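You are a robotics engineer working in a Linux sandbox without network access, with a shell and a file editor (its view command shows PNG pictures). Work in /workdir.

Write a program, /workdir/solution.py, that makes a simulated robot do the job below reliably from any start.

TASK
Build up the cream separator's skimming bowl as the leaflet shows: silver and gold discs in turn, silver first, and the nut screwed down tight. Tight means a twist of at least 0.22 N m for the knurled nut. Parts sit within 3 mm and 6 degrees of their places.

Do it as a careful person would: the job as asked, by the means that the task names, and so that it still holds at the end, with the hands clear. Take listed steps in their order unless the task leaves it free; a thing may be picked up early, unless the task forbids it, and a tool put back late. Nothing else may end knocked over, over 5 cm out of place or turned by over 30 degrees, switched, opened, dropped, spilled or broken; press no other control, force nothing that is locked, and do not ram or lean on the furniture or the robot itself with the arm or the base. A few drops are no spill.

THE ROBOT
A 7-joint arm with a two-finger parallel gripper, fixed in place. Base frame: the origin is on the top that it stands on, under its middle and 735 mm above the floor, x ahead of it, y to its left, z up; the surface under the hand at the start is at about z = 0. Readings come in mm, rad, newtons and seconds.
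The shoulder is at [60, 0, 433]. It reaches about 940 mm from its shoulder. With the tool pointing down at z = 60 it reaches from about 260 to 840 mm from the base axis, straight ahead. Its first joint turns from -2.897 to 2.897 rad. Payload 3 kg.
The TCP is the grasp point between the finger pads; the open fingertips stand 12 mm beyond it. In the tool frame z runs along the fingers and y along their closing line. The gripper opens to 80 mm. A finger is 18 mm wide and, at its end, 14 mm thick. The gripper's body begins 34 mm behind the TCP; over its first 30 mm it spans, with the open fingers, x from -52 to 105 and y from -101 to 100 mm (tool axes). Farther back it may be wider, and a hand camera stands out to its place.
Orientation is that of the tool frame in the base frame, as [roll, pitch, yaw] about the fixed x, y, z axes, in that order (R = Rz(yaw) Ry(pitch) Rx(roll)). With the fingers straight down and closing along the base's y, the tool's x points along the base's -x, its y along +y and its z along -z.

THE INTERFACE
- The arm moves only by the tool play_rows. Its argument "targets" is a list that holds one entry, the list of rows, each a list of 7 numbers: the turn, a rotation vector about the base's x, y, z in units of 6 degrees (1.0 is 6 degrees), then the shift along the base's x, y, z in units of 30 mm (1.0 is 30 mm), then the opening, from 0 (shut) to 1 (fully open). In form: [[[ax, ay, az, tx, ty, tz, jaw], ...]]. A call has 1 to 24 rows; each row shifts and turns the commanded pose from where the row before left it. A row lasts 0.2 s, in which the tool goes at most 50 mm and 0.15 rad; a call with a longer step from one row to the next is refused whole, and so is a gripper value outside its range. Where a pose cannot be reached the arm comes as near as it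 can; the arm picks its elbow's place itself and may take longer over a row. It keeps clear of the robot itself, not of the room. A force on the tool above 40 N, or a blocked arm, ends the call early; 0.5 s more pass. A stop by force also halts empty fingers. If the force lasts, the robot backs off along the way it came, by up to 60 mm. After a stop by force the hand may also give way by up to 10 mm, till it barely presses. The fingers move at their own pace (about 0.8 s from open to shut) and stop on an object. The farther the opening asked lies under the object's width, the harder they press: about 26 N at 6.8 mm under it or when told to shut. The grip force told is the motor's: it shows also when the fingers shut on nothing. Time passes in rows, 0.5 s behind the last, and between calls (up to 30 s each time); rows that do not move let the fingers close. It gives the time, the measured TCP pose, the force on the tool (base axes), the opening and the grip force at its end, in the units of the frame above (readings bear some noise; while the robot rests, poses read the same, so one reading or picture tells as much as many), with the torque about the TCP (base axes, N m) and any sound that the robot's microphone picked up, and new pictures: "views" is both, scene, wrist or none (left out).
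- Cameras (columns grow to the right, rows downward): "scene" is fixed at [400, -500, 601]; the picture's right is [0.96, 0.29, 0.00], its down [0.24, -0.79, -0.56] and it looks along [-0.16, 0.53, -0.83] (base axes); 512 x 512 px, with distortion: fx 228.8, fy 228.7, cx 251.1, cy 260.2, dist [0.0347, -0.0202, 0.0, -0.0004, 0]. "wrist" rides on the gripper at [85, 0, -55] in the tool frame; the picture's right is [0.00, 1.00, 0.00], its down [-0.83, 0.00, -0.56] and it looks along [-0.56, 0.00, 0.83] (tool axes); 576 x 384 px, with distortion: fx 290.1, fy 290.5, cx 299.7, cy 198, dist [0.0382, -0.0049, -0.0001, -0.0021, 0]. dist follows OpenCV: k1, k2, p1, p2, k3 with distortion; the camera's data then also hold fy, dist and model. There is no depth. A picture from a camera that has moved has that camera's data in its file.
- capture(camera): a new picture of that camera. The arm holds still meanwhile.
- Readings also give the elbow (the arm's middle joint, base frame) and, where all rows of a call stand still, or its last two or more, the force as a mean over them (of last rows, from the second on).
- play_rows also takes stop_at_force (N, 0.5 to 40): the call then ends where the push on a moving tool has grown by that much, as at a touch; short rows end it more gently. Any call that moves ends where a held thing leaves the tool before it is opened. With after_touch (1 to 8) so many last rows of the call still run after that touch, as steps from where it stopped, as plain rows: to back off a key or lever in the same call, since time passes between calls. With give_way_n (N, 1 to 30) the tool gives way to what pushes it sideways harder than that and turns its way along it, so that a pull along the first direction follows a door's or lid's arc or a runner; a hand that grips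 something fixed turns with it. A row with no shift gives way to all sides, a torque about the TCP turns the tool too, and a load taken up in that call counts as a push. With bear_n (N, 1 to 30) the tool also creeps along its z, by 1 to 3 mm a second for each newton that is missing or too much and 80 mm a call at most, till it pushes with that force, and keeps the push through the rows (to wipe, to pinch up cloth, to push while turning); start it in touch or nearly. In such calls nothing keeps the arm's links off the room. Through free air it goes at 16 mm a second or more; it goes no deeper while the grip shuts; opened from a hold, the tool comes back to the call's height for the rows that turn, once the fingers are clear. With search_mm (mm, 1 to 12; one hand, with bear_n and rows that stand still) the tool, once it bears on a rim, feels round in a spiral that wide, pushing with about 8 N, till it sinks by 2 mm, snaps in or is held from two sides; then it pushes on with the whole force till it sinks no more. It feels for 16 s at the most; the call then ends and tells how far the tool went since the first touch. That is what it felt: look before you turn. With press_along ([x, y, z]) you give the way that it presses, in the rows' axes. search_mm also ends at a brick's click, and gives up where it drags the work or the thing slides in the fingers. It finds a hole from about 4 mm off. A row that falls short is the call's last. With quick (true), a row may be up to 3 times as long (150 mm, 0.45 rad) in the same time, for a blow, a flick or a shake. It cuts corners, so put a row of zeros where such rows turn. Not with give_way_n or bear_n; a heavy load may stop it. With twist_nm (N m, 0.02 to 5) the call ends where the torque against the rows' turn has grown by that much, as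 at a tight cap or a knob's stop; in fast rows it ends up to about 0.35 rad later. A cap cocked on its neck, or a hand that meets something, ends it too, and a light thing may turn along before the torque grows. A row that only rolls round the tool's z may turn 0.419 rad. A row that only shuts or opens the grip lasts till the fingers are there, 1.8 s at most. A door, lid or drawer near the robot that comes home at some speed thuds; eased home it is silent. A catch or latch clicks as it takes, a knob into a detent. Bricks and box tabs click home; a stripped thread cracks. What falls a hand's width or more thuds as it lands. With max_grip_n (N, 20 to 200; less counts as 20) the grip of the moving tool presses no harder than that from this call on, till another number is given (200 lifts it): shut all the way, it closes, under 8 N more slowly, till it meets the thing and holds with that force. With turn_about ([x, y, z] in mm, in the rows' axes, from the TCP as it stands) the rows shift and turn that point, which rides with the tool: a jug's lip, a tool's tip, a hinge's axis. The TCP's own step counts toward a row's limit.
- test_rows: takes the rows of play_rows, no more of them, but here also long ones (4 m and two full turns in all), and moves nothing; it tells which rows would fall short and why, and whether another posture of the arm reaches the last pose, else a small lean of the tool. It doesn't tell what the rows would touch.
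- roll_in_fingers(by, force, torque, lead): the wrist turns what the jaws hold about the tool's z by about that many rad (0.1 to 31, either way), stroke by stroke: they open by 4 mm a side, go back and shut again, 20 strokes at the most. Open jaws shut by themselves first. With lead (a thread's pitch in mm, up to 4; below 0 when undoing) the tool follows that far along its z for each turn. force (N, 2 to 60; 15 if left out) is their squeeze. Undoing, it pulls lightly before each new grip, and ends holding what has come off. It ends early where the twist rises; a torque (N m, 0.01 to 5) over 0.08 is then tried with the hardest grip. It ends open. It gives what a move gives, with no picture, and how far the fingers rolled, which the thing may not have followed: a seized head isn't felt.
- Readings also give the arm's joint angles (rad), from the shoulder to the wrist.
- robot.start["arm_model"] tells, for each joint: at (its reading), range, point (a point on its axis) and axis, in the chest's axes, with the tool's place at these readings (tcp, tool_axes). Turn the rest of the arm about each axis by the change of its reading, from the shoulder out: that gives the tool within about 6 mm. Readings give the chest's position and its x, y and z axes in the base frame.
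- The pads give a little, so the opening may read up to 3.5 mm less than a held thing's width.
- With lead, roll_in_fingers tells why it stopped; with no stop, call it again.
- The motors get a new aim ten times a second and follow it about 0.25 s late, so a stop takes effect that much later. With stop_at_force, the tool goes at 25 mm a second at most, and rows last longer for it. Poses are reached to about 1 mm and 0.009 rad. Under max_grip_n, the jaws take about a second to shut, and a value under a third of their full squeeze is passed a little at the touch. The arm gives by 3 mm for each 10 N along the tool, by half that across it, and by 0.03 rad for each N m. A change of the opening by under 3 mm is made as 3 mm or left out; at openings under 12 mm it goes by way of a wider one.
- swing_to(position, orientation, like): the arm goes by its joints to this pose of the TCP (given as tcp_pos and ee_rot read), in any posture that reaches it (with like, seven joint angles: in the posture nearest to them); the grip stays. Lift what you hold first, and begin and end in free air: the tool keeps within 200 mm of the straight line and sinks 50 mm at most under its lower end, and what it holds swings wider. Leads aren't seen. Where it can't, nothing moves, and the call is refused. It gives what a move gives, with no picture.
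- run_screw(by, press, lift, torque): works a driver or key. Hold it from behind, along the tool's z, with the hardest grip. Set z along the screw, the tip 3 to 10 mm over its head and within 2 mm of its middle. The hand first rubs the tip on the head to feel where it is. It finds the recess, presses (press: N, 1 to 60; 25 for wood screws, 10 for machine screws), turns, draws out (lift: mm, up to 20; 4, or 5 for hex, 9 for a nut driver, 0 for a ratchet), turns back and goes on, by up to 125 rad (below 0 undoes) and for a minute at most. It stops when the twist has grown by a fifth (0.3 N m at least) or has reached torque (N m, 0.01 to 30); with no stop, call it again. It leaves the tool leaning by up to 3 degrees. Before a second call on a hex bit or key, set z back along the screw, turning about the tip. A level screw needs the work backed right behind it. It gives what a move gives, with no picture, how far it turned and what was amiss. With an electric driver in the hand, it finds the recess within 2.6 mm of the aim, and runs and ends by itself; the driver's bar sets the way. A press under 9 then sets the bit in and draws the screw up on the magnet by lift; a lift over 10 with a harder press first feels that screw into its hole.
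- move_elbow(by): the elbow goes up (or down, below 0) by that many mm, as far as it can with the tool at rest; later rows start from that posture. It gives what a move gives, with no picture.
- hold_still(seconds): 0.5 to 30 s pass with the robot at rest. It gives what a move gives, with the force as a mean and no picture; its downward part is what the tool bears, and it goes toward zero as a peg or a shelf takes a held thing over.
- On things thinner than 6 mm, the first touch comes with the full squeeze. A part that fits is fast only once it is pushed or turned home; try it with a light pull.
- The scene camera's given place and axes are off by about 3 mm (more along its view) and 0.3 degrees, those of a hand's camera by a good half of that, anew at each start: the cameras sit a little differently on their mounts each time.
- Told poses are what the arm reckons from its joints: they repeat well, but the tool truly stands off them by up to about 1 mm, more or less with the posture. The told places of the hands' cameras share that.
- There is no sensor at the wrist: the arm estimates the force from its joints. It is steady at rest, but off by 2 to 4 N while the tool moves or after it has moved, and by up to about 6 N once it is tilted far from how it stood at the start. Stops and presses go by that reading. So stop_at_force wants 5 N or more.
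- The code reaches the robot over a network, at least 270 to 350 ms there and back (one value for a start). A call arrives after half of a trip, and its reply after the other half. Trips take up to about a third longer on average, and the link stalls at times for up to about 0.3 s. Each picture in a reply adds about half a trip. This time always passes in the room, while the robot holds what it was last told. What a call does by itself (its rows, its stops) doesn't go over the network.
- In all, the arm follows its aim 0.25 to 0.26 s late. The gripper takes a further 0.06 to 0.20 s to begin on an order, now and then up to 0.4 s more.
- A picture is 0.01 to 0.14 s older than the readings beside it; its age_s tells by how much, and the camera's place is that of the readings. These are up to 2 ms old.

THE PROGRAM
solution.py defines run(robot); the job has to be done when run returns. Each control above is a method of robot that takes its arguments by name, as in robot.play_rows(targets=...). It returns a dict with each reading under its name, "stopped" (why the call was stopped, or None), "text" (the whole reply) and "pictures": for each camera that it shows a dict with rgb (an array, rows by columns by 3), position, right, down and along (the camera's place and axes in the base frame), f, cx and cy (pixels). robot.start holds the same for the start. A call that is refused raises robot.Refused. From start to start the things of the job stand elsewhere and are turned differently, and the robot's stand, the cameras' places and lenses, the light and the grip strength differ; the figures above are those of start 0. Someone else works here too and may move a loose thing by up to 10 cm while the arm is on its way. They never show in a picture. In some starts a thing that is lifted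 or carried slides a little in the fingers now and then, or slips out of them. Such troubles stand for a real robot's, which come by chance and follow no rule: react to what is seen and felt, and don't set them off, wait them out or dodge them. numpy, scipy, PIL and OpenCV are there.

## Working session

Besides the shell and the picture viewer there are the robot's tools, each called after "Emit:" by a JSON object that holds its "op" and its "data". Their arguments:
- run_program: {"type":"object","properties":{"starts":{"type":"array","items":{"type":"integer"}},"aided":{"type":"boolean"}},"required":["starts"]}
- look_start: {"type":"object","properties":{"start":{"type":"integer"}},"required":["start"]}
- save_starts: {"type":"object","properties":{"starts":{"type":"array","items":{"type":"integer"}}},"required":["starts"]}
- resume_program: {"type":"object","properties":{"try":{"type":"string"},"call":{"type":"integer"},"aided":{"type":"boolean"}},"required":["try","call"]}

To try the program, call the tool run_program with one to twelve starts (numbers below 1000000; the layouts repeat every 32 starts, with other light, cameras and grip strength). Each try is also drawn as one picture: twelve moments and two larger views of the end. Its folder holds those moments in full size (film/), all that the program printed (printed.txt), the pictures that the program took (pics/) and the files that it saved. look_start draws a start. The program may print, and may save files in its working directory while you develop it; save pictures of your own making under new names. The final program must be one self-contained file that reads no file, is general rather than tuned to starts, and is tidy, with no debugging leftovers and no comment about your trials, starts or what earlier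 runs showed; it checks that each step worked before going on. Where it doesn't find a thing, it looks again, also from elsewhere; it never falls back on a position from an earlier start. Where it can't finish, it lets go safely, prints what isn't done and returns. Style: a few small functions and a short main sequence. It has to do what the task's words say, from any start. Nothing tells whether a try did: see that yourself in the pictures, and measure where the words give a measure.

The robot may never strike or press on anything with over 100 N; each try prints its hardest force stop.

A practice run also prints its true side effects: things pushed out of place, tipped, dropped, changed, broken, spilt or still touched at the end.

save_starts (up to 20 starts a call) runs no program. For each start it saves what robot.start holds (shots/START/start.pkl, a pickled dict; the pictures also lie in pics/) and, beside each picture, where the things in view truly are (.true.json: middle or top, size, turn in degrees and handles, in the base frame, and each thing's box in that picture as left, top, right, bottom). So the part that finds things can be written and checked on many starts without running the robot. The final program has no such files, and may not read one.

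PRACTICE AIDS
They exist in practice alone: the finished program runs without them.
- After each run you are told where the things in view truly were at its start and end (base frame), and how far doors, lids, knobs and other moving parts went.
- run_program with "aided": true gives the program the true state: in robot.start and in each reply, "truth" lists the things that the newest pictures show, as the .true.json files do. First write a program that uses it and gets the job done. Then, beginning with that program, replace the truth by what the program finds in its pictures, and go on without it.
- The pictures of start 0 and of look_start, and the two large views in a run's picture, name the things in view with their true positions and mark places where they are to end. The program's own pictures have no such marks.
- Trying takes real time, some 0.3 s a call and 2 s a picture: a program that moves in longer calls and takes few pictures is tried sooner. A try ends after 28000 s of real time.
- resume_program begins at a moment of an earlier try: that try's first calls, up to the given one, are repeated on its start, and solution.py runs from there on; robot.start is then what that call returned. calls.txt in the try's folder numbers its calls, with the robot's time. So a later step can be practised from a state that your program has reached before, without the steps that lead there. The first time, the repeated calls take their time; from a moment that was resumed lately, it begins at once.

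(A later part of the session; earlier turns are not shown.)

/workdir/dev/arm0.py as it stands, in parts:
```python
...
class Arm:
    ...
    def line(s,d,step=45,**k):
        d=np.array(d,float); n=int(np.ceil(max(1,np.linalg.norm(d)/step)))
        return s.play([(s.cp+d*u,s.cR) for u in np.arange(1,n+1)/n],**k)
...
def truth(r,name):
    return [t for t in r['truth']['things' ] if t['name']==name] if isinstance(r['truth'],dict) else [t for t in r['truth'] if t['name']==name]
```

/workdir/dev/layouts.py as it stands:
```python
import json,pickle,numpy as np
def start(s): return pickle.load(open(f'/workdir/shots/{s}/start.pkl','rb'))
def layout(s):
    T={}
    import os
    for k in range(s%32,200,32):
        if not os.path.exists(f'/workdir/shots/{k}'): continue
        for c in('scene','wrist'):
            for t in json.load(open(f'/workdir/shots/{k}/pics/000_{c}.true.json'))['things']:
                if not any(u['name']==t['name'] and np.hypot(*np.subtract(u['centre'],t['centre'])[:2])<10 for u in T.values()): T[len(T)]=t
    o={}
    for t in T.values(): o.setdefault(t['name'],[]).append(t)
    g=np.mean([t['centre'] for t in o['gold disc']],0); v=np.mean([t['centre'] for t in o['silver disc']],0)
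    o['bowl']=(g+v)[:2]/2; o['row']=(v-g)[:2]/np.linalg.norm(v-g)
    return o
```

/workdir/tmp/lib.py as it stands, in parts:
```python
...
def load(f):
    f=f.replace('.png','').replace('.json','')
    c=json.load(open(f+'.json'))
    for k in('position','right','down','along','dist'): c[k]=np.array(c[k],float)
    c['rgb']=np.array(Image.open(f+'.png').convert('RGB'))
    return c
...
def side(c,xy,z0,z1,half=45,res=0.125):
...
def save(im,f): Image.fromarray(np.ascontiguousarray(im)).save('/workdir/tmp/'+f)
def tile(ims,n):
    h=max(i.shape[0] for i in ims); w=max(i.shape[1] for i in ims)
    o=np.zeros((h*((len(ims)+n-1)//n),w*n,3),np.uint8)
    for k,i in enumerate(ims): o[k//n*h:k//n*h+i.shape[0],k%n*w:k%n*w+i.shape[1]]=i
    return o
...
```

View /workdir/tmp/a.png

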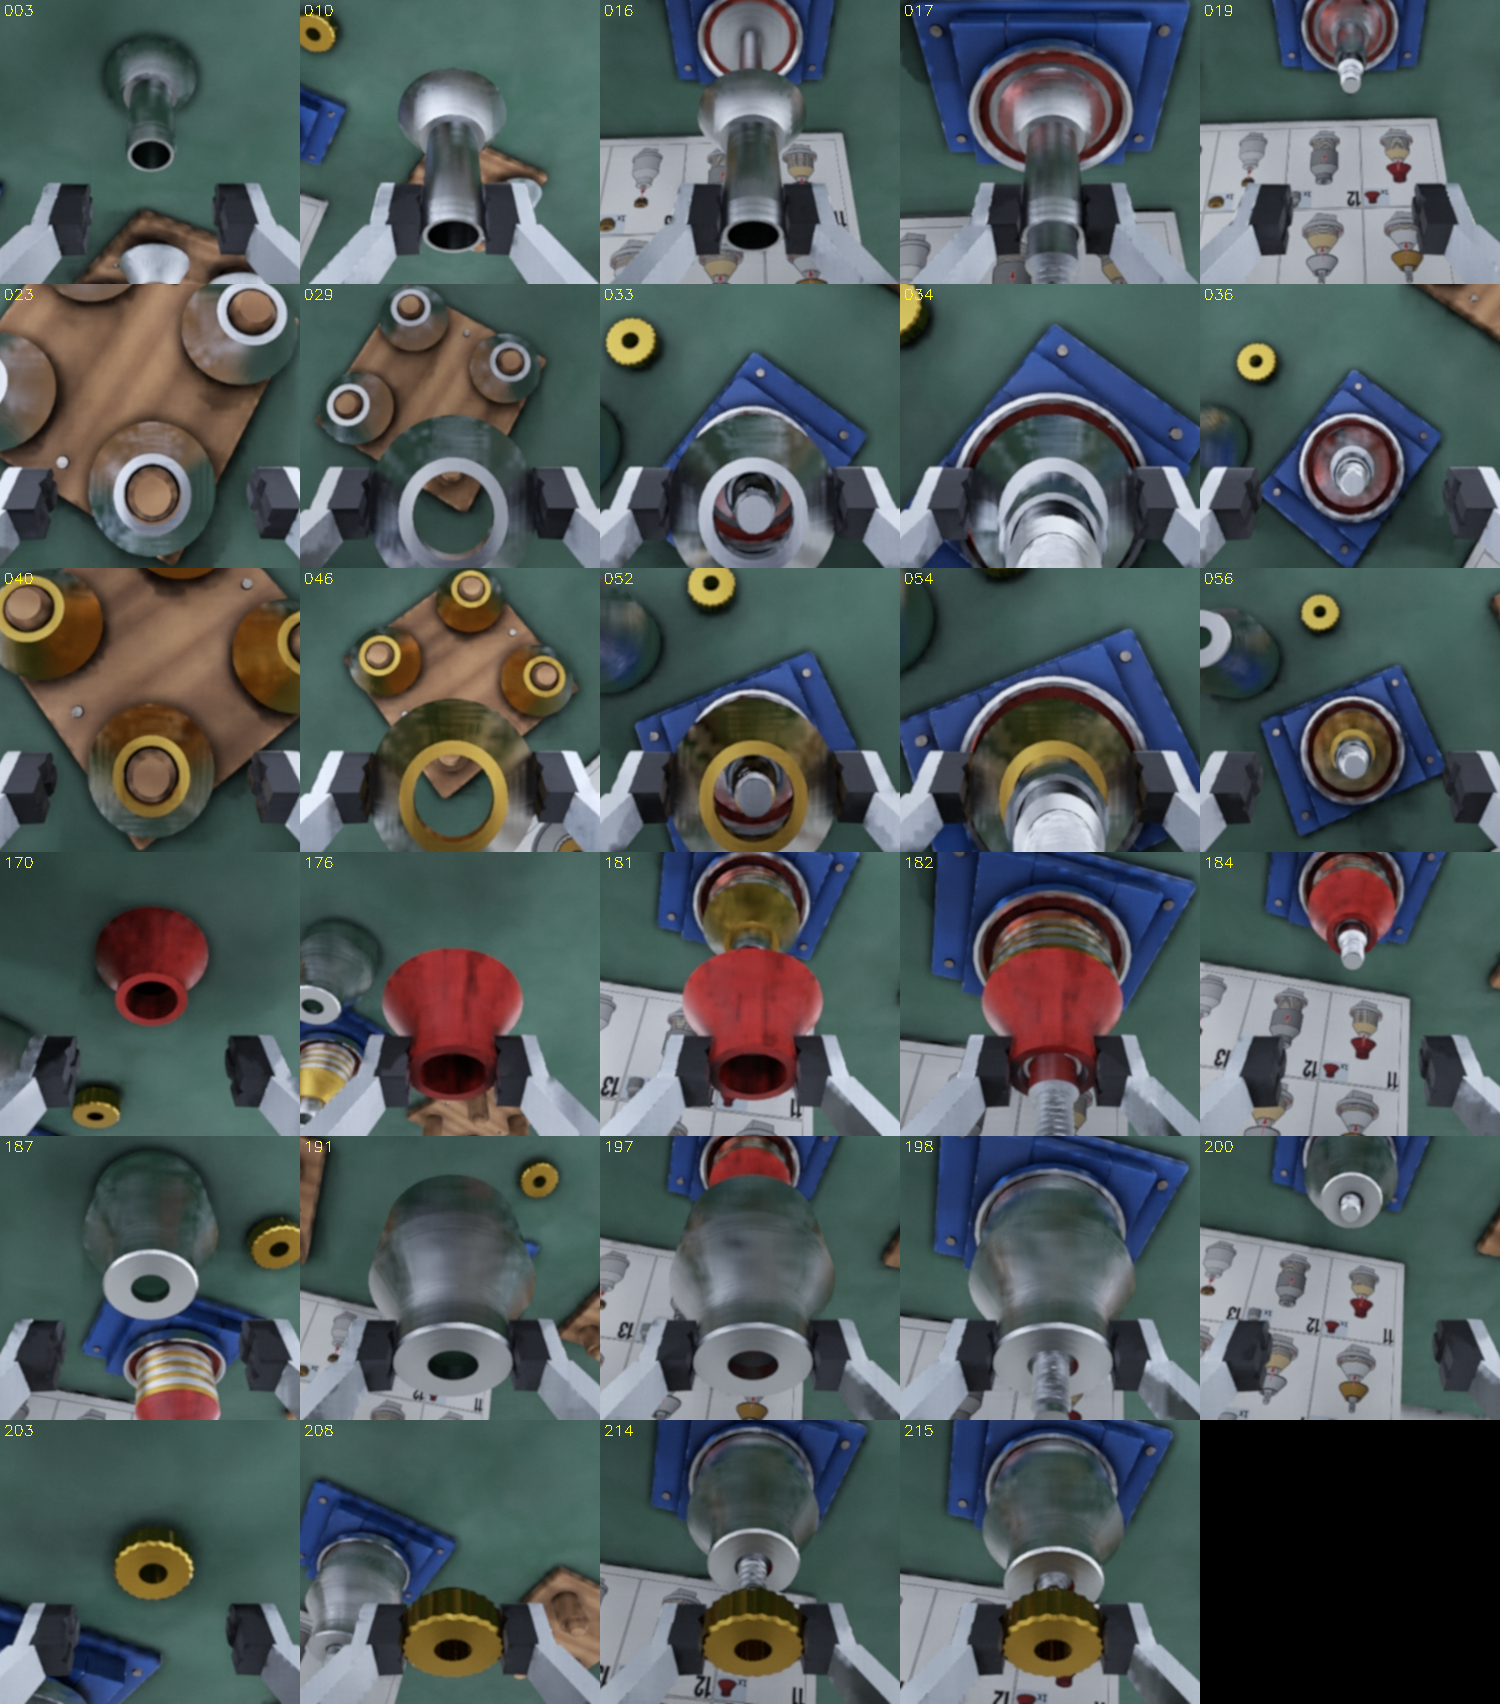

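```bash
cd /workdir; cat > src/a_head.py <<'EOF'
"""Builds up the cream separator's skimming bowl and screws its nut down tight.

Lengths are in mm and places in the base frame. Every part is round and shows the
cameras a flat ring on its top, by which it is found, told apart and measured.
"""
from dataclasses import dataclass

import cv2
import numpy as np
from scipy.ndimage import gaussian_filter1d, maximum_filter
from scipy.spatial.transform import Rotation as Rot


@dataclass(frozen=True)
class Kind:
    name: str
    colour: str
    ring: tuple         # inner and outer radius of the ring on top
    height: float
    body: tuple = ()    # greatest radius, and the height up to which to allow for it
    width: float = 0    # where the fingers hold it
    grips: tuple = ()   # (tilt of the hand, axis ahead of the TCP, TCP above the foot)
    rests_at: float = 0  # height of its foot where it waits


def neck_grips(height):
    return ((0, 0, height),) + tuple((tilt, 0, height + 2.5) for tilt in (15, -15, 30, 45))


RIM_GRIPS = (45, 5, 5), (37.5, 8, 4), (52.5, 4, 5), (45, 9, 4)
DISTRIBUTOR = Kind("distributor", "white", (8.1, 10.1), 64, (27, 22), 21.6, neck_grips(60))
SILVER = Kind("silver disc", "white", (11.3, 15.5), 20, (29.5, 9), 57.3, RIM_GRIPS, 26)
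GOLD = Kind("gold disc", "yellow", (11.3, 15.5), 20, (29.5, 9), 57.3, RIM_GRIPS, 26)
TOP_DISC = Kind("top disc", "red", (11.3, 15.5), 32.5, (29.5, 14), 29.1, neck_grips(32))
HOOD = Kind("hood", "white", (8.3, 20.2), 76, (35.5, 60), 40.5, neck_grips(74))
NUT = Kind("nut", "yellow", (6.0, 16.5), 17, (17, 17), 32.7, neck_grips(15))
GASKET = Kind("gasket", "rubber", (31.1, 36), 31)

# The leaflet's order, with the height at which each part's foot comes to rest.
STACK = [(DISTRIBUTOR, 32), *(((SILVER, GOLD)[i % 2], 35 + 3.85 * i) for i in range(8)),
         (TOP_DISC, 66), (HOOD, 32), (NUT, 119)]
SPINDLE_TOP, BOWL_RIM, NUT_SEAT = 124, 36, 108
BOARD_DISTANCE = 250
UP = np.array([0.0, 0.0, 1.0])


class Trouble(Exception):
    """A step could not be done."""
EOF
cat > src/b_vision.py <<'EOF'


# ---------------------------------------------------------------- seeing

TABLE, BLUE, WOOD, PAPER, OTHER = 1, 2, 3, 4, 5


def direction(degrees):
    angle = np.radians(degrees)
    return np.stack([np.cos(angle), np.sin(angle), np.zeros_like(angle)], -1)


def plane_grid(centre, half, step):
    """Points of a level square round `centre`."""
    offsets = np.arange(-half, half + step / 2, step)
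    x, y = np.meshgrid(offsets, offsets)
    return np.stack([x, y, 0 * x], -1) + centre


def balanced(rgb):
    """The picture with its exposure and colour cast evened out on the green table."""
    r, g, b = np.moveaxis(rgb, -1, 0)
    green = rgb[(g > 1.22 * r) & (b > 0.95 * r) & (b < 1.15 * g) & (g > 25)]
    return rgb * np.float32([68, 102, 88] / np.median(green, 0)) if len(green) > 2000 else rgb


class View:
    """A picture that tells what it shows at points of the room."""

    def __init__(self, picture, camera_shift=(0, 0, 0)):
        self.picture, self.rgb = picture, balanced(picture["rgb"].astype(np.float32))
        self.axes = np.array([picture[key] for key in ("right", "down", "along")], float)
        self.position = np.array(picture["position"]) + np.array(camera_shift) @ self.axes
        r, g, b = np.moveaxis(cv2.blur(self.rgb, (2, 2), anchor=(0, 0)) + 3, -1, 0)
        self.labels = np.select(
            [(b > 1.3 * g) & (b > 1.6 * r), (g > 1.25 * r) & (g > b), (r > 1.08 * g) & (g > 1.17 * b),
             (r > 95) & (np.abs(r - b) < 0.25 * r)], [BLUE, TABLE, WOOD, PAPER], OTHER).astype(np.uint8)

    def pixels(self, points):
        camera = self.picture
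        x, y, depth = np.moveaxis((points - self.position) @ self.axes.T, -1, 0)
        x, y = x / np.maximum(depth, 1), y / np.maximum(depth, 1)
        k1, k2, p1, p2, k3 = camera["dist"]
        r2 = x * x + y * y
        gain = 1 + r2 * (k1 + r2 * (k2 + r2 * k3))
        u = camera["f"] * (x * gain + 2 * p1 * x * y + p2 * (r2 + 2 * x * x)) + camera["cx"]
        v = camera["fy"] * (y * gain + 2 * p2 * x * y + p1 * (r2 + 2 * y * y)) + camera["cy"]
        return np.float32(np.where((depth < 10) | (r2 > 3), -9, [u, v]))

    def colours(self, points):
        """Colours at a table of points, NaN outside the picture."""
        return cv2.remap(self.rgb, *self.pixels(points), cv2.INTER_LINEAR, borderValue=(np.nan,) * 3)

    def surfaces(self, points):
        """Surface labels at a table of points, 0 outside the picture."""
        return cv2.remap(self.labels, *self.pixels(points), cv2.INTER_NEAREST)


def shade(rgb, colour):
    """How strongly a colour shows, as one value."""
    r, g, b = np.moveaxis(rgb, -1, 0)
    if colour == "white":
        return np.minimum(r, b)
    return np.nan_to_num(0) + rgb @ np.float32({"yellow": (0.5, 0.5, -0.6), "red": (1, 0, 0), "rubber": (2, -2, 0)}[colour])


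def has_colour(rgb, colour):
    r, g, b = rgb + 5
    if g < 0.68 * r and b > 0.75 * g:
        return colour in ("red", "rubber")
    return colour == ("yellow" if b < 0.72 * g else "white") and r > 0.75 * g


@dataclass
class Ring:
    centre: np.ndarray  # at the height that was assumed
    seen: np.ndarray    # shares of the inner and of the outer edge that were found
    swell: np.ndarray   # how much larger than expected the two edges look
    coloured: bool

    def is_whole(self):
        return self.coloured and self.seen.sum() > 1.4 and np.abs(self.swell).max() < 0.9


def fit_ring(view, kind, guess):
    """Fits the two edges of a level ring that lies within a few mm of the guess."""
    centre, spokes, slide = np.array(guess, float), direction(np.arange(0, 360, 7.5)), np.arange(-3.5, 3.51, 0.1)
    pixel = np.linalg.norm(centre - view.position) / view.picture["f"]
    design = np.c_[np.tile(spokes[:, :2], (2, 1)), np.repeat(np.eye(2), len(spokes), 0)]
    play = 0.15 + 0.3 * pixel + np.repeat([0, 0.5 if kind in (HOOD, NUT) else 0], len(spokes))
    for reach in (3, 2, 1.5):
        points = centre + spokes[:, None] * np.add.outer(kind.ring, slide)[:, None, :, None]
        values = shade(view.colours(points.reshape(-1, len(slide), 3)), kind.colour)
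        slope = np.nan_to_num(gaussian_filter1d(values, 5 * pixel, axis=1, order=1, mode="nearest")) * 10 * pixel
        slope[len(spokes):] *= -1
        slope[:, np.abs(slide) > reach] = -99
        edge = slide[slope.argmax(1)]
        sharp = (slope.max(1) > 3) & (np.abs(edge) < reach - 0.15)
        miss = np.zeros(len(edge))
        for _ in range(8):
            weighted = design.T * sharp / (play * (1 + miss ** 2)) ** 2
            fit = np.linalg.solve(weighted @ design + np.eye(4), weighted @ edge)
            miss = (edge - design @ fit) / play
        centre[:2] += fit[:2]
    rgb = view.colours(centre + spokes[None] * np.mean(kind.ring))[0]
    coloured = sum(has_colour(sample, kind.colour) for sample in rgb) > len(spokes) / 2
    return Ring(centre, (sharp & (np.abs(miss) < 1)).reshape(2, -1).mean(1), fit[2:], coloured)


def find_rings(view, kind, middle, half, step=1.25):
    """The whole rings of that kind in a level square, the best first."""
    grid = plane_grid(middle, half, step)
    values = np.nan_to_num(shade(view.colours(grid), kind.colour))
    radius = np.linalg.norm(plane_grid(0, step * int((kind.ring[1] + 4) / step), step), axis=-1)
    ring = np.clip(np.minimum(radius - kind.ring[0], kind.ring[1] - radius) / step + 0.5, 0, 1)
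    inside, outside = np.abs(radius - kind.ring[0] + 2) < 1.5, np.abs(radius - kind.ring[1] - 2) < 1.5
    score = np.minimum(*(cv2.filter2D(values, -1, ring / ring.sum() - band / band.sum()) for band in (inside, outside)))
    peaks = (score == maximum_filter(score, 9)) & (score > 5)
    rings = [fit_ring(view, kind, guess) for guess in grid[peaks][np.argsort(-score[peaks])[:25]]]
    return sorted((ring for ring in rings if ring.is_whole()), key=lambda ring: -ring.seen.sum())


def match(views, pattern, poses):
    """The pose (x, y, degrees) at which the views agree best with rows of (along, across, z, surface)."""
    along, across, z, surface = np.array(pattern, float).T[..., None]
    for spread in (8, 3, 0):
        x, y, turn = np.array(poses).T[..., None, None]
        points = np.concatenate([x, y, 0 * x], -1) + along * direction(turn[..., 0]) + across * direction(turn[..., 0] - 90) + z * UP
        score = sum((view.surfaces(points) == surface.T).mean(1) for view in views)
        best = poses[score.argmax()]
        poses = best + np.random.default_rng(0).normal(size=(1000, 3)) * [spread, spread, spread / 4]
    return best, score.max()


def find_row(views):
    """The bowl's blue holder and the way in which a wooden board lies on either side of it."""
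    grid = plane_grid([200, 0, 15], 800, 12)
    blue = grid[sum(view.surfaces(grid) == BLUE for view in views) > 0][:, :2]
    blue = blue[np.linspace(0, len(blue) - 1, min(len(blue), 600)).astype(int)]
    pattern = [(a, c, 15, BLUE) for a in (-50, -42, 42, 50) for c in (-36, -24, 24, 36)]
    pattern += [(s * BOARD_DISTANCE + a, c, 12, WOOD) for s in (-1, 1) for d in (-62, -30, 30, 62) for a, c in ((d, 0), (0, d))]
    pattern += [(s * a, c, 0, TABLE) for s in (-1, 1) for a, c in ((85, 0), (0, 65), (250, 90), (250, -90))]
    poses = [(x, y, turn) for x, y in blue for turn in range(0, 180, 5)]
    return match(views, pattern, poses) if poses else (None, 0)


def find_leaflet(views, bowl, row_turn):
    """The middle of the leaflet's lower edge, and its turn; it faces the row."""
    pattern = [(a, s * d, max(s * d, 0) * 2, PAPER if s > 0 else TABLE) for a in range(-200, 201, 40) for s in (-1, 1) for d in (3, 12)]
    pattern += [(e * (210 - s * d), z / 2, z, PAPER if s > 0 else TABLE)
                for e in (-1, 1) for z in (15, 60, 105, 150) for s in (-1, 1) for d in (4, 18)]
    poses = [(*(bowl + a * direction(turn) + c * direction(turn - 90))[:2], turn + skew)
             for turn in (row_turn, row_turn + 180) for a in range(-200, 201, 16)
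             for c in range(90, 271, 9) for skew in range(-16, 17, 4)]
    return match(views, pattern, poses)


def find_wall(views, bowl, outward):
    """How far from the bowl the table is seen to reach on the leaflet's side."""
    reach, along = np.meshgrid(np.arange(250, 700, 5), np.arange(-650, 651, 10))
    points = bowl + reach[..., None] * outward + along[..., None] * np.cross(UP, outward)
    table = np.max([(view.surfaces(points) == TABLE).mean(0) for view in views], 0)
    return reach[0, np.argmax(np.r_[table[1:], 0] < 0.04)]


def find_tin(views, bowl):
    """The middle of the blue tin that stands apart from the work, if it is seen."""
    grid = plane_grid(bowl + 50 * UP, 800, 10)
    labels = np.array([view.surfaces(grid) for view in views])
    blue = (labels == BLUE).any(0) & ~(labels == TABLE).any(0) & (np.linalg.norm(grid - bowl, axis=-1) > 450)
    density = cv2.blur(np.float32(blue), (9, 9))
    return grid.reshape(-1, 3)[density.argmax()] if density.max() > 0.3 else None
EOF
cat > dev/t_lay.py <<'EOF'
import sys,glob,json,time; sys.path.insert(0,'tmp'); sys.path.insert(0,'dev')
from lib import load,project,save,tile
from layouts import *
exec(open('src/a_head.py').read()+open('src/b_vision.py').read())
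np.set_printoptions(precision=1,suppress=True,linewidth=200)
import os
for s in range(40):
    L=layout(s); B=np.r_[L['bowl'],0]; row=np.r_[L['row'],0]; n=np.array([row[1],-row[0],0]); rt=np.degrees(np.arctan2(row[1],row[0]))
    V=[View(start(s)['pictures']['scene'])]; t0=time.time()
    p,sc=find_row(V); o=f'{s} row err {p[:2]-B[:2]} {(p[2]-rt+90)%180-90:.1f} sc {sc:.2f}'
    if os.path.exists(f'runs/011_start{s}/truth.json'):
        V+=[View(load(f)) for f in sorted(glob.glob(f'runs/011_start{s}/pics/*wrist.png'))[1:7]]
        T=[t for t in json.load(open(f'runs/011_start{s}/truth.json')) if 'leaflet' in t['name']] or L.get('skimming bowl leaflet')
        q,sc=find_leaflet(V,np.r_[p[:2],0],p[2])
        o+=f' leaflet sc {sc:.2f}'
        if T:
            t=T[0]; ln=direction(t['yaw']+90); mid=np.array(t['centre'])-96*ln; d=np.r_[q[:2],0]-mid
            o+=f' err along {d@row:.0f} across {d@n:.0f} turn {(q[2]-t["yaw"])%360-180:.1f}'
        tin=find_tin(V,B)
        o+=f' wall {find_wall(V,B,n)} tin {None if tin is None else ((tin-B)@row).round()} {None if tin is None else ((tin-B)@n).round()}'
    print(o,'%.1fs'%(time.time()-t0))
EOF
python dev/t_lay.py
```

```text
0 row err [  3.2 -12.8] 5.4 sc 0.88 leaflet sc 3.68 err along -3 across -2 turn -0.0 wall 450 tin -560.0 340.0 1.1s
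1 row err [-7.3 12.7] 1.2 sc 0.72 leaflet sc 2.96 err along -166 across 11 turn -1.3 wall 450 tin -610.0 340.0 1.0s
2 row err [-10.    4.7] -6.7 sc 0.80 0.0s
3 row err [-4.1  1.1] -1.5 sc 0.93 0.1s
4 row err [-7.4 -3.9] -3.4 sc 0.93 0.0s
5 row err [-0.1  6.3] 1.1 sc 0.72 leaflet sc 3.61 err along -1 across -2 turn -0.6 wall 450 tin None None 0.8s
6 row err [-12.2  -8.4] 6.1 sc 0.78 0.0s
7 row err [  1.6 -73.6] -1.0 sc 0.68 0.0s
8 row err [-13.8 -14.2] 2.0 sc 0.82 0.0s
9 row err [1.8 2.9] 1.5 sc 0.85 0.0s
10 row err [-10.6  -6. ] 5.0 sc 0.65 leaflet sc 3.16 err along -3 across -2 turn 0.2 wall 470 tin -600.0 340.0 0.8s
11 row err [-14.8 -10.9] 7.0 sc 0.62 0.0s
12 row err [-29.2   2.8] -7.2 sc 0.65 leaflet sc 3.97 wall 455 tin -610.0 350.0 0.8s
13 row err [  2.5 -13.1] -0.1 sc 0.93 0.0s
14 row err [  4.5 -17.1] -0.1 sc 0.97 0.0s
15 row err [-18.8  20.8] -8.6 sc 0.68 leaflet sc 3.79 err along 1 across -0 turn -0.2 wall 450 tin None None 1.0s
16 row err [29.3 -9.4] -8.3 sc 0.65 0.1s
17 row err [15.3  1.9] 6.7 sc 0.75 0.0s
18 row err [ 10.  -13.8] -0.0 sc 0.90 0.0s
19 row err [-16.2   8.1] 4.4 sc 0.72 leaflet sc 5.05 err along -2 across 1 turn -0.5 wall 455 tin -580.0 339.0 1.0s
20 row err [-13.5  -4.8] -2.9 sc 0.90 0.0s
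21 row err [  5.3 -73.7] 1.2 sc 0.68 0.0s
22 row err [14.  -5.5] 5.3 sc 0.88 leaflet sc 3.82 wall 450 tin -600.0 340.0 1.0s
23 row err [18.1  0.5] 6.6 sc 0.75 0.0s
24 row err [-47.2 -32.8] 1.0 sc 0.65 0.0s
25 row err [ -9.9 -49.7] -0.2 sc 0.72 leaflet sc 2.97 wall 445 tin -600.0 310.0 1.1s
26 row err [-9.4  3.6] -2.5 sc 0.88 0.0s
27 row err [-47.7  -6.4] 10.9 sc 0.55 leaflet sc 4.11 err along -1 across -1 turn 0.2 wall 450 tin -580.0 310.0 1.1s
28 row err [-13.5   4.5] -5.6 sc 0.78 0.0s
29 row err [14.2 -4.3] 0.4 sc 0.93 0.0s
30 row err [-44. -43.] 1.7 sc 0.62 0.0s
31 row err [-15.9  15.3] 7.7 sc 0.78 leaflet sc 3.13 err along -4 across 3 turn -0.9 wall 465 tin -622.0 410.0 1.0s
32 row err [3. 0.] -0.9 sc 0.95 0.0s
33 row err [ 37.6 -14.4] -10.3 sc 0.60 0.0s
34 row err [  4.8 -16.6] -1.0 sc 0.97 0.0s
35 row err [-47.7 -25.2] 11.1 sc 0.57 0.0s
36 row err [  2.5 -11.1] -10.1 sc 0.78 0.0s
37 row err [-53.4 -35. ] 0.3 sc 0.68 0.0s
38 row err [ -9.2 -17.5] -4.6 sc 0.90 0.0s
39 row err [-12.8  -7.2] -6.0 sc 0.80 0.0s
```

```bash
cd /workdir; python - <<'EOF'
import re
s=open('src/b_vision.py').read()
s=s.replace("""    blue = grid[sum(view.surfaces(grid) == BLUE for view in views) > 0][:, :2]
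    blue = blue[np.linspace(0, len(blue) - 1, min(len(blue), 600)).astype(int)]
""","""    blue = cv2.blur(np.float32(np.any([view.surfaces(grid) == BLUE for view in views], 0)), (9, 9))
    middles = grid[blue > 0.15][:, :2]
""").replace("""    poses = [(x, y, turn) for x, y in blue for turn in range(0, 180, 5)]
    return match(views, pattern, poses) if poses else (None, 0)""","""    fits = [match(views, pattern, [(x, y, turn) for x, y in middles[i:i + 500] for turn in range(0, 180, 4)])
            for i in range(0, len(middles), 500)]
    return max(fits, key=lambda fit: fit[1], default=(None, 0))""")
open('src/b_vision.py','w').write(s)
EOF
python dev/t_lay.py | cut -c1-150; python -c "
import sys,glob,json; sys.path.insert(0,'tmp')
from lib import *
exec(open('src/a_head.py').read()+open('src/b_vision.py').read())
fs=sorted(glob.glob('runs/011_start1/pics/*wrist.png'))[1:7]
print([t for t in json.load(open('runs/011_start1/truth.json')) if 'leaf' in t['name']])
pal=np.uint8([[0,0,0],[0,160,0],[0,0,255],[200,120,0],[255,255,255],[60,60,60]])
ims=[]
for f in fs:
    v=View(load(f)); ims+=[np.clip(v.rgb,0,255).astype(np.uint8),pal[v.labels]]
save(cv2.resize(tile(ims,4),None,fx=0.6,fy=0.6,interpolation=cv2.INTER_AREA),'a.png')
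"
```

```text
0 row err [-4.3  5.2] 0.7 sc 1.00 leaflet sc 3.68 err along -1 across -1 turn -0.6 wall 450 tin -560.0 340.0 1.1s
1 row err [-7.9 12.6] 1.4 sc 0.72 leaflet sc 2.95 err along -167 across 10 turn -1.1 wall 450 tin -610.0 340.0 0.9s
2 row err [ 9.8 -6.4] 1.2 sc 1.00 0.1s
3 row err [-0.6 -6.7] 1.1 sc 1.00 0.1s
4 row err [-2.6 -3.5] -0.2 sc 1.00 0.0s
5 row err [ 3.4 14.1] -0.0 sc 0.75 leaflet sc 3.59 err along 1 across -2 turn -0.3 wall 450 tin None None 0.8s
6 row err [ 5.9 -2.5] 1.0 sc 1.00 0.0s
7 row err [  7.5 -15.1] -0.1 sc 0.75 0.0s
8 row err [  6.3 -10.3] 1.3 sc 1.00 0.1s
9 row err [-1.4 12.2] 0.7 sc 0.88 0.0s
10 row err [ 9.1 -5. ] 0.2 sc 1.00 leaflet sc 3.16 err along -5 across -3 turn 0.4 wall 470 tin -600.0 340.0 0.8s
11 row err [  1.3 -11.4] 0.3 sc 1.00 0.0s
12 row err [ 0.5 -4.4] 0.5 sc 1.00 leaflet sc 3.97 wall 455 tin -610.0 350.0 0.8s
13 row err [ -0.2 -13.4] -0.8 sc 0.95 0.1s
14 row err [ -0.4 -17. ] -0.1 sc 1.00 0.0s
15 row err [  5.7 -12.6] 0.2 sc 1.00 leaflet sc 3.80 err along 1 across -0 turn -0.5 wall 450 tin None None 0.7s
16 row err [-6.8 -6.9] -0.7 sc 0.95 0.1s
17 row err [-11.6  -7.6] 0.3 sc 1.00 0.0s
18 row err [ -5.6 -13.9] 0.2 sc 0.95 0.1s
19 row err [ 3.7 -4.2] -0.8 sc 1.00 leaflet sc 5.01 err along -3 across 1 turn -0.5 wall 455 tin -580.0 339.0 0.9s
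20 row err [ 6.8 -9.2] 0.2 sc 1.00 0.1s
21 row err [14.  -9.3] -0.7 sc 0.75 0.1s
22 row err [ -6.8 -10.6] 0.1 sc 1.00 leaflet sc 3.83 wall 450 tin -600.0 340.0 1.1s
23 row err [  1.9 -10.5] 1.3 sc 1.00 0.1s
24 row err [2.1 5.1] -0.4 sc 0.72 0.0s
25 row err [ 2.9 -3.6] -0.2 sc 0.70 leaflet sc 2.97 wall 445 tin -600.0 310.0 1.1s
26 row err [  1.7 -11.9] 1.2 sc 1.00 0.1s
27 row err [8.8 4.8] 0.1 sc 0.97 leaflet sc 4.09 err along -1 across -2 turn 0.0 wall 450 tin -580.0 310.0 0.8s
28 row err [7.2 1.3] -0.8 sc 1.00 0.1s
29 row err [-1.6 -8.3] 0.2 sc 0.95 0.1s
30 row err [  3.8 -11.4] -0.0 sc 0.72 0.0s
31 row err [4.9 0.7] 1.8 sc 0.82 leaflet sc 3.13 err along -4 across 4 turn -1.0 wall 465 tin -622.0 410.0 0.8s
32 row err [0.4 8.2] -0.0 sc 1.00 0.0s
33 row err [-6.5 -0.5] -0.4 sc 1.00 0.0s
34 row err [ -4.4 -17.7] -1.1 sc 1.00 0.1s
35 row err [  6.3 -14.9] 0.7 sc 0.95 0.1s
36 row err [-5.1 -9.8] 0.0 sc 1.00 0.1s
37 row err [4.9 5.2] 0.3 sc 0.82 0.0s
38 row err [ 7.4 -9.5] -0.2 sc 1.00 0.0s
39 row err [ 10.1 -10.2] 1.2 sc 0.93 0.0s
[]
```

View /workdir/tmp/a.png

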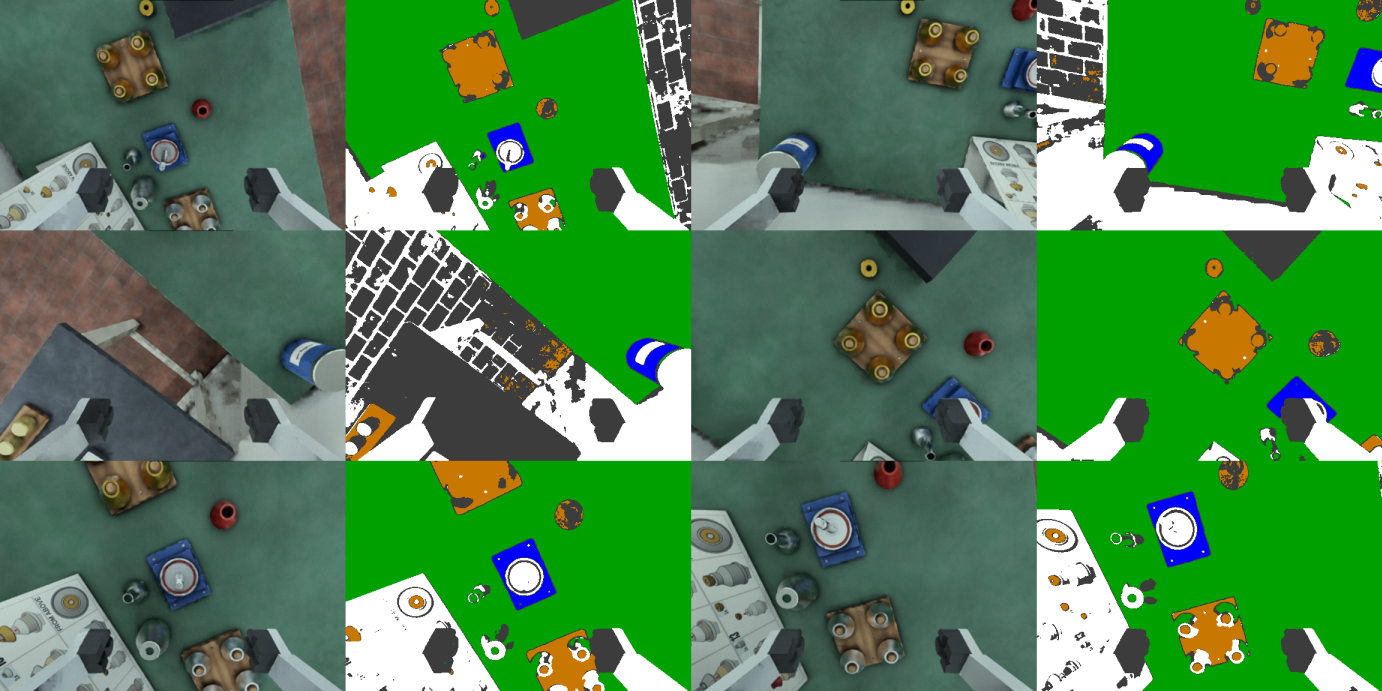

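```bash
cd /workdir; python - <<'EOF'
s=open('src/b_vision.py').read()
s=s.replace("""        score = sum((view.surfaces(points) == surface.T).mean(1) for view in views)
""","""        labels = np.array([view.surfaces(points) for view in views])
        score = (2.0 * (labels == surface.T) - (labels > 0)).mean(2).sum(0)
""").replace("np.nan_to_num(0) + rgb","rgb")
open('src/b_vision.py','w').write(s)
EOF
python dev/t_lay.py | grep leaflet | cut -c1-150
cat > src/c_arm.py <<'EOF'


# ---------------------------------------------------------------- the arm

def orientation(heading, tilt):
    """Tool axes with the hand camera on the side `heading`, raised by `tilt` (degrees)."""
    angles = np.stack(np.broadcast_arrays(heading, -np.asarray(tilt), 180.0), -1)
    return Rot.from_euler("ZYX", angles, degrees=True).as_matrix()


class Kinematics:
    """The arm's geometry; every method takes a whole batch of postures or poses."""

    def __init__(self, start):
        model, chest = start["arm_model"], np.array(start["chest position"])
        self.home, self.limits = np.array(model["at"]), np.array(model["range"])
        self.points, self.tcp = np.array(model["point"]) + chest, np.array(model["tcp"]) + chest
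        self.axes = np.array(model["axis"]) / np.linalg.norm(model["axis"], axis=1, keepdims=True)
        self.tool = Rot.from_matrix(np.array(model["tool_axes"]).T).as_matrix()
        self.base = self.points[0] * [1, 1, 0]

    def forward(self, joints):
        """TCP, tool axes, and the point and axis of every joint."""
        turn, shift, points, axes = np.tile(np.eye(3), (len(joints), 1, 1)), np.zeros((len(joints), 3)), [], []
        for point, axis, angle in zip(self.points, self.axes, (joints - self.home).T):
            points.append(turn @ point + shift)
            axes.append(turn @ axis)
            turn = turn @ Rot.from_rotvec(angle[:, None] * axis).as_matrix()
            shift = points[-1] - turn @ point
        return turn @ self.tcp + shift, turn @ self.tool, np.stack(points, 1), np.stack(axes, 1)

    def inverse(self, tcp, tool, joints=None):
        """Elbow-up postures, and how far each is from the joints' limits (-1: out of reach)."""
        if joints is None:
            wrist = tcp - 200 * tool[:, :, 2] - self.base
            joints = np.tile([0, 0.4, 0, 1.9, 0, 0.8, 0], (len(tcp), 1))
            joints[:, 0] = np.arctan2(wrist[:, 1], wrist[:, 0])
            roll, middle = joints[:, 0] - np.arctan2(-tool[:, 0, 1], tool[:, 1, 1]), self.limits[6].mean()
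            joints[:, 6] = (roll - middle + np.pi) % (2 * np.pi) + middle - np.pi
        for _ in range(30):
            at, tool_at, points, axes = self.forward(joints)
            error = np.hstack([(tcp - at) / 300, Rot.from_matrix(tool @ tool_at.transpose(0, 2, 1)).as_rotvec()])
            jacobian = np.concatenate([np.cross(axes, at[:, None] - points) / 300, axes], 2)
            jacobian[:, 2] = 0
            step = np.linalg.solve(jacobian @ jacobian.transpose(0, 2, 1) + 1e-4 * np.eye(7), jacobian @ error[..., None])[..., 0]
            step *= np.minimum(1, 0.35 / (np.abs(step).max(1, keepdims=True) + 1e-9))
            joints = np.clip(joints + step, *self.limits.T)
            joints[:, 3] = np.maximum(joints[:, 3], 0.5)
        spare = np.minimum(joints - self.limits[:, 0], self.limits[:, 1] - joints).min(1)
        return joints, np.where(np.linalg.norm(error, axis=1) < 1e-3, spare, -1.0)


class Arm:
    """Sends orders to the robot and keeps its latest readings."""

    def __init__(self, robot):
        self.robot, self.model = robot, Kinematics(robot.start)
        self.opening, self.camera_shift, self.held = 80, np.zeros(3), None
        self.note(robot.start)

    def note(self, reply):
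        """Takes in a reply and tells why the call was stopped, if it was."""
        self.reply, self.tcp, self.joints = reply, np.array(reply["tcp_pos"]), np.array(reply["joint angles"])
        self.tool, self.width = Rot.from_euler("xyz", reply["ee_rot"]).as_matrix(), reply["grip_width"]
        return reply["stopped"]

    def move(self, tcp, tool=None, step=30, **options):
        """Goes in a straight line."""
        turn = np.zeros(3) if tool is None else Rot.from_matrix(tool @ self.tool.T).as_rotvec(degrees=True)
        shift = tcp - self.tcp
        count = int(np.ceil(max(1, np.linalg.norm(shift) / step, np.linalg.norm(turn) / 7)))
        rows = [np.r_[turn / 6 / count, shift / 30 / count, self.opening / 80].tolist()] * count
        for first in range(0, count, 24):
            if self.note(self.robot.play_rows(targets=[rows[first:first + 24]], **options)):
                break
        log('move', tcp, self.reply)  # dev
        return self.reply["stopped"]

    def settle(self, tcp, tool):
        """Goes to a pose in free air and trims off what is left of the way."""
        for _ in range(3):
            if np.linalg.norm(tcp - self.tcp) < 0.3 and np.abs(tool - self.tool).max() < 0.004:
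                break
            self.move(tcp, tool)

    def grip(self, opening):
        if opening != self.opening:
            self.opening = opening
            self.move(self.tcp)

    def swing(self, joints):
        tcp, tool = (value[0] for value in self.model.forward(joints[None])[:2])
        angles = Rot.from_matrix(tool).as_euler("xyz")
        self.note(self.robot.swing_to(position=tcp.tolist(), orientation=angles.tolist(), like=joints.tolist()))
        log('swing', tcp, self.reply, joints)  # dev
        return self.reply["stopped"]

    def look(self, camera="wrist"):
        picture = self.robot.capture(camera=camera)["pictures"][camera]
        return View(picture, self.camera_shift * (camera == "wrist"))

    def outline(self, opening=None):
        """Balls (x, y, z, radius) in tool axes that cover the hand, the wrist and what is held."""
        half = (max(self.width, self.opening) if opening is None else opening) / 2
        balls = [(x, s * (half + 7), z, 7) for s in (-1, 1) for x in (-3, 3) for z in (6, -2)]
        balls += [(0, s * (half + y), z, 11) for s in (-1, 1) for y, z in ((12, -14), (17, -28))]
        balls += [(x, y, -44, 10) for x in (-11, 11) for y in range(-91, 92, 14)]
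        balls += [(0, y, -72, 26) for y in range(-78, 79, 26)]
        balls += [(-43, y, z, 11) for y in (-7, 7) for z in (-54, -75)] + [(88, 0, -66, 22), (55, 0, -88, 12)]
        balls += [(0, 0, -115, 45), (0, 0, -160, 52), (0, 0, -205, 58), (0, 0, -245, 52)]
        return np.array(balls + (self.held.outline() if self.held and opening is None else []), float)
EOF
python -c "
import pickle; d=pickle.load(open('/workdir/shots/0/start.pkl','rb')); print(d['arm_model']); print(d.keys()); print({k:v for k,v in d['pictures']['wrist'].items() if k!='rgb'})"
```

```text
0 row err [-4.3  5.2] 0.7 sc 1.00 leaflet sc 3.51 err along -3 across -2 turn -0.1 wall 450 tin -560.0 340.0 1.2s
1 row err [-7.9 12.6] 1.4 sc 0.45 leaflet sc 2.34 err along -3 across -1 turn -1.0 wall 450 tin -610.0 340.0 1.1s
5 row err [ 3.4 14.1] -0.0 sc 0.50 leaflet sc 2.96 err along 1 across -2 turn -0.3 wall 450 tin None None 1.1s
10 row err [ 9.1 -5. ] 0.2 sc 1.00 leaflet sc 2.57 err along -2 across -2 turn 0.1 wall 470 tin -600.0 340.0 1.1s
12 row err [ 0.5 -4.4] 0.5 sc 1.00 leaflet sc 3.53 wall 455 tin -610.0 350.0 1.2s
15 row err [  5.7 -12.6] 0.2 sc 1.00 leaflet sc 3.05 err along 1 across -0 turn -0.3 wall 450 tin None None 1.1s
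19 row err [ 3.7 -4.2] -0.8 sc 1.00 leaflet sc 4.46 err along -2 across 1 turn -0.4 wall 455 tin -580.0 339.0 1.1s
22 row err [ -6.8 -10.6] 0.1 sc 1.00 leaflet sc 3.47 wall 450 tin -600.0 340.0 1.1s
25 row err [ 2.9 -3.6] -0.2 sc 0.40 leaflet sc 2.18 wall 445 tin -600.0 310.0 1.0s
27 row err [8.8 4.8] 0.1 sc 0.95 leaflet sc 3.49 err along -1 across -1 turn -0.2 wall 450 tin -580.0 310.0 0.8s
31 row err [4.9 0.7] 1.8 sc 0.65 leaflet sc 2.70 err along -4 across 4 turn -1.0 wall 465 tin -622.0 410.0 0.9s
{'at': [0.24417, -0.20508, -0.51592, 2.60316, -0.15237, 0.72274, -0.14748], 'range': [[-2.86234, 2.86234], [-1.72788, 1.72788], [-2.86234, 2.86234], [0.10472, 3.03687], [-2.86234, 2.86234], [-0.57596, 3.12414], [-3.64774, 2.07694]], 'point': [[60.0, 0.0, 0.0], [60.0, 0.0, 0.0], [-2.4, -15.6, 309.4], [75.6, -38.1, 324.0], [385.5, -96.9, 90.1], [385.5, -96.9, 90.1], [472.6, -109.9, -16.9]], 'axis': [[0.0, 0.0, 1.0], [-0.2418, 0.9703, 0.0], [-0.1975, -0.0492, 0.9791], [0.2583, 0.9608, 0.1004], [0.6545, -0.0976, -0.7498], [0.1475, 0.9891, 0.0], [0.0004, -0.0001, -1.0]], 'slides': [False, False, False, False, False, False, False], 'tcp': [472.6, -109.9, -116.9], 'tool_axes': [[-1.0, 0.0005, -0.0004], [0.0005, 1.0, -0.0001], [0.0004, -0.0001, -1.0]]}
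dict_keys(['stopped', 'text', 't', 'tcp_pos', 'ee_rot', 'contact_force', 'torque', 'grip_width', 'finger_force', 'joint angles', 'elbow', 'chest position', 'chest axes', 'pictures', 'arm_model'])
{'position': array([ 388.1, -110.5,  371.3]), 'right': array([1.1e-03, 1.0e+00, 6.0e-04]), 'down': array([ 0.8263, -0.0013,  0.5633]), 'along': array([ 5.633e-01, -1.000e-04, -8.263e-01]), 'f': 290.1, 'cx': 299.7, 'cy': 198.0, 'fy': 290.5, 'dist': array([ 0.0382, -0.0049, -0.0001, -0.0021,  0.    ]), 'model': 'radial', 'age_s': 0.025}
```

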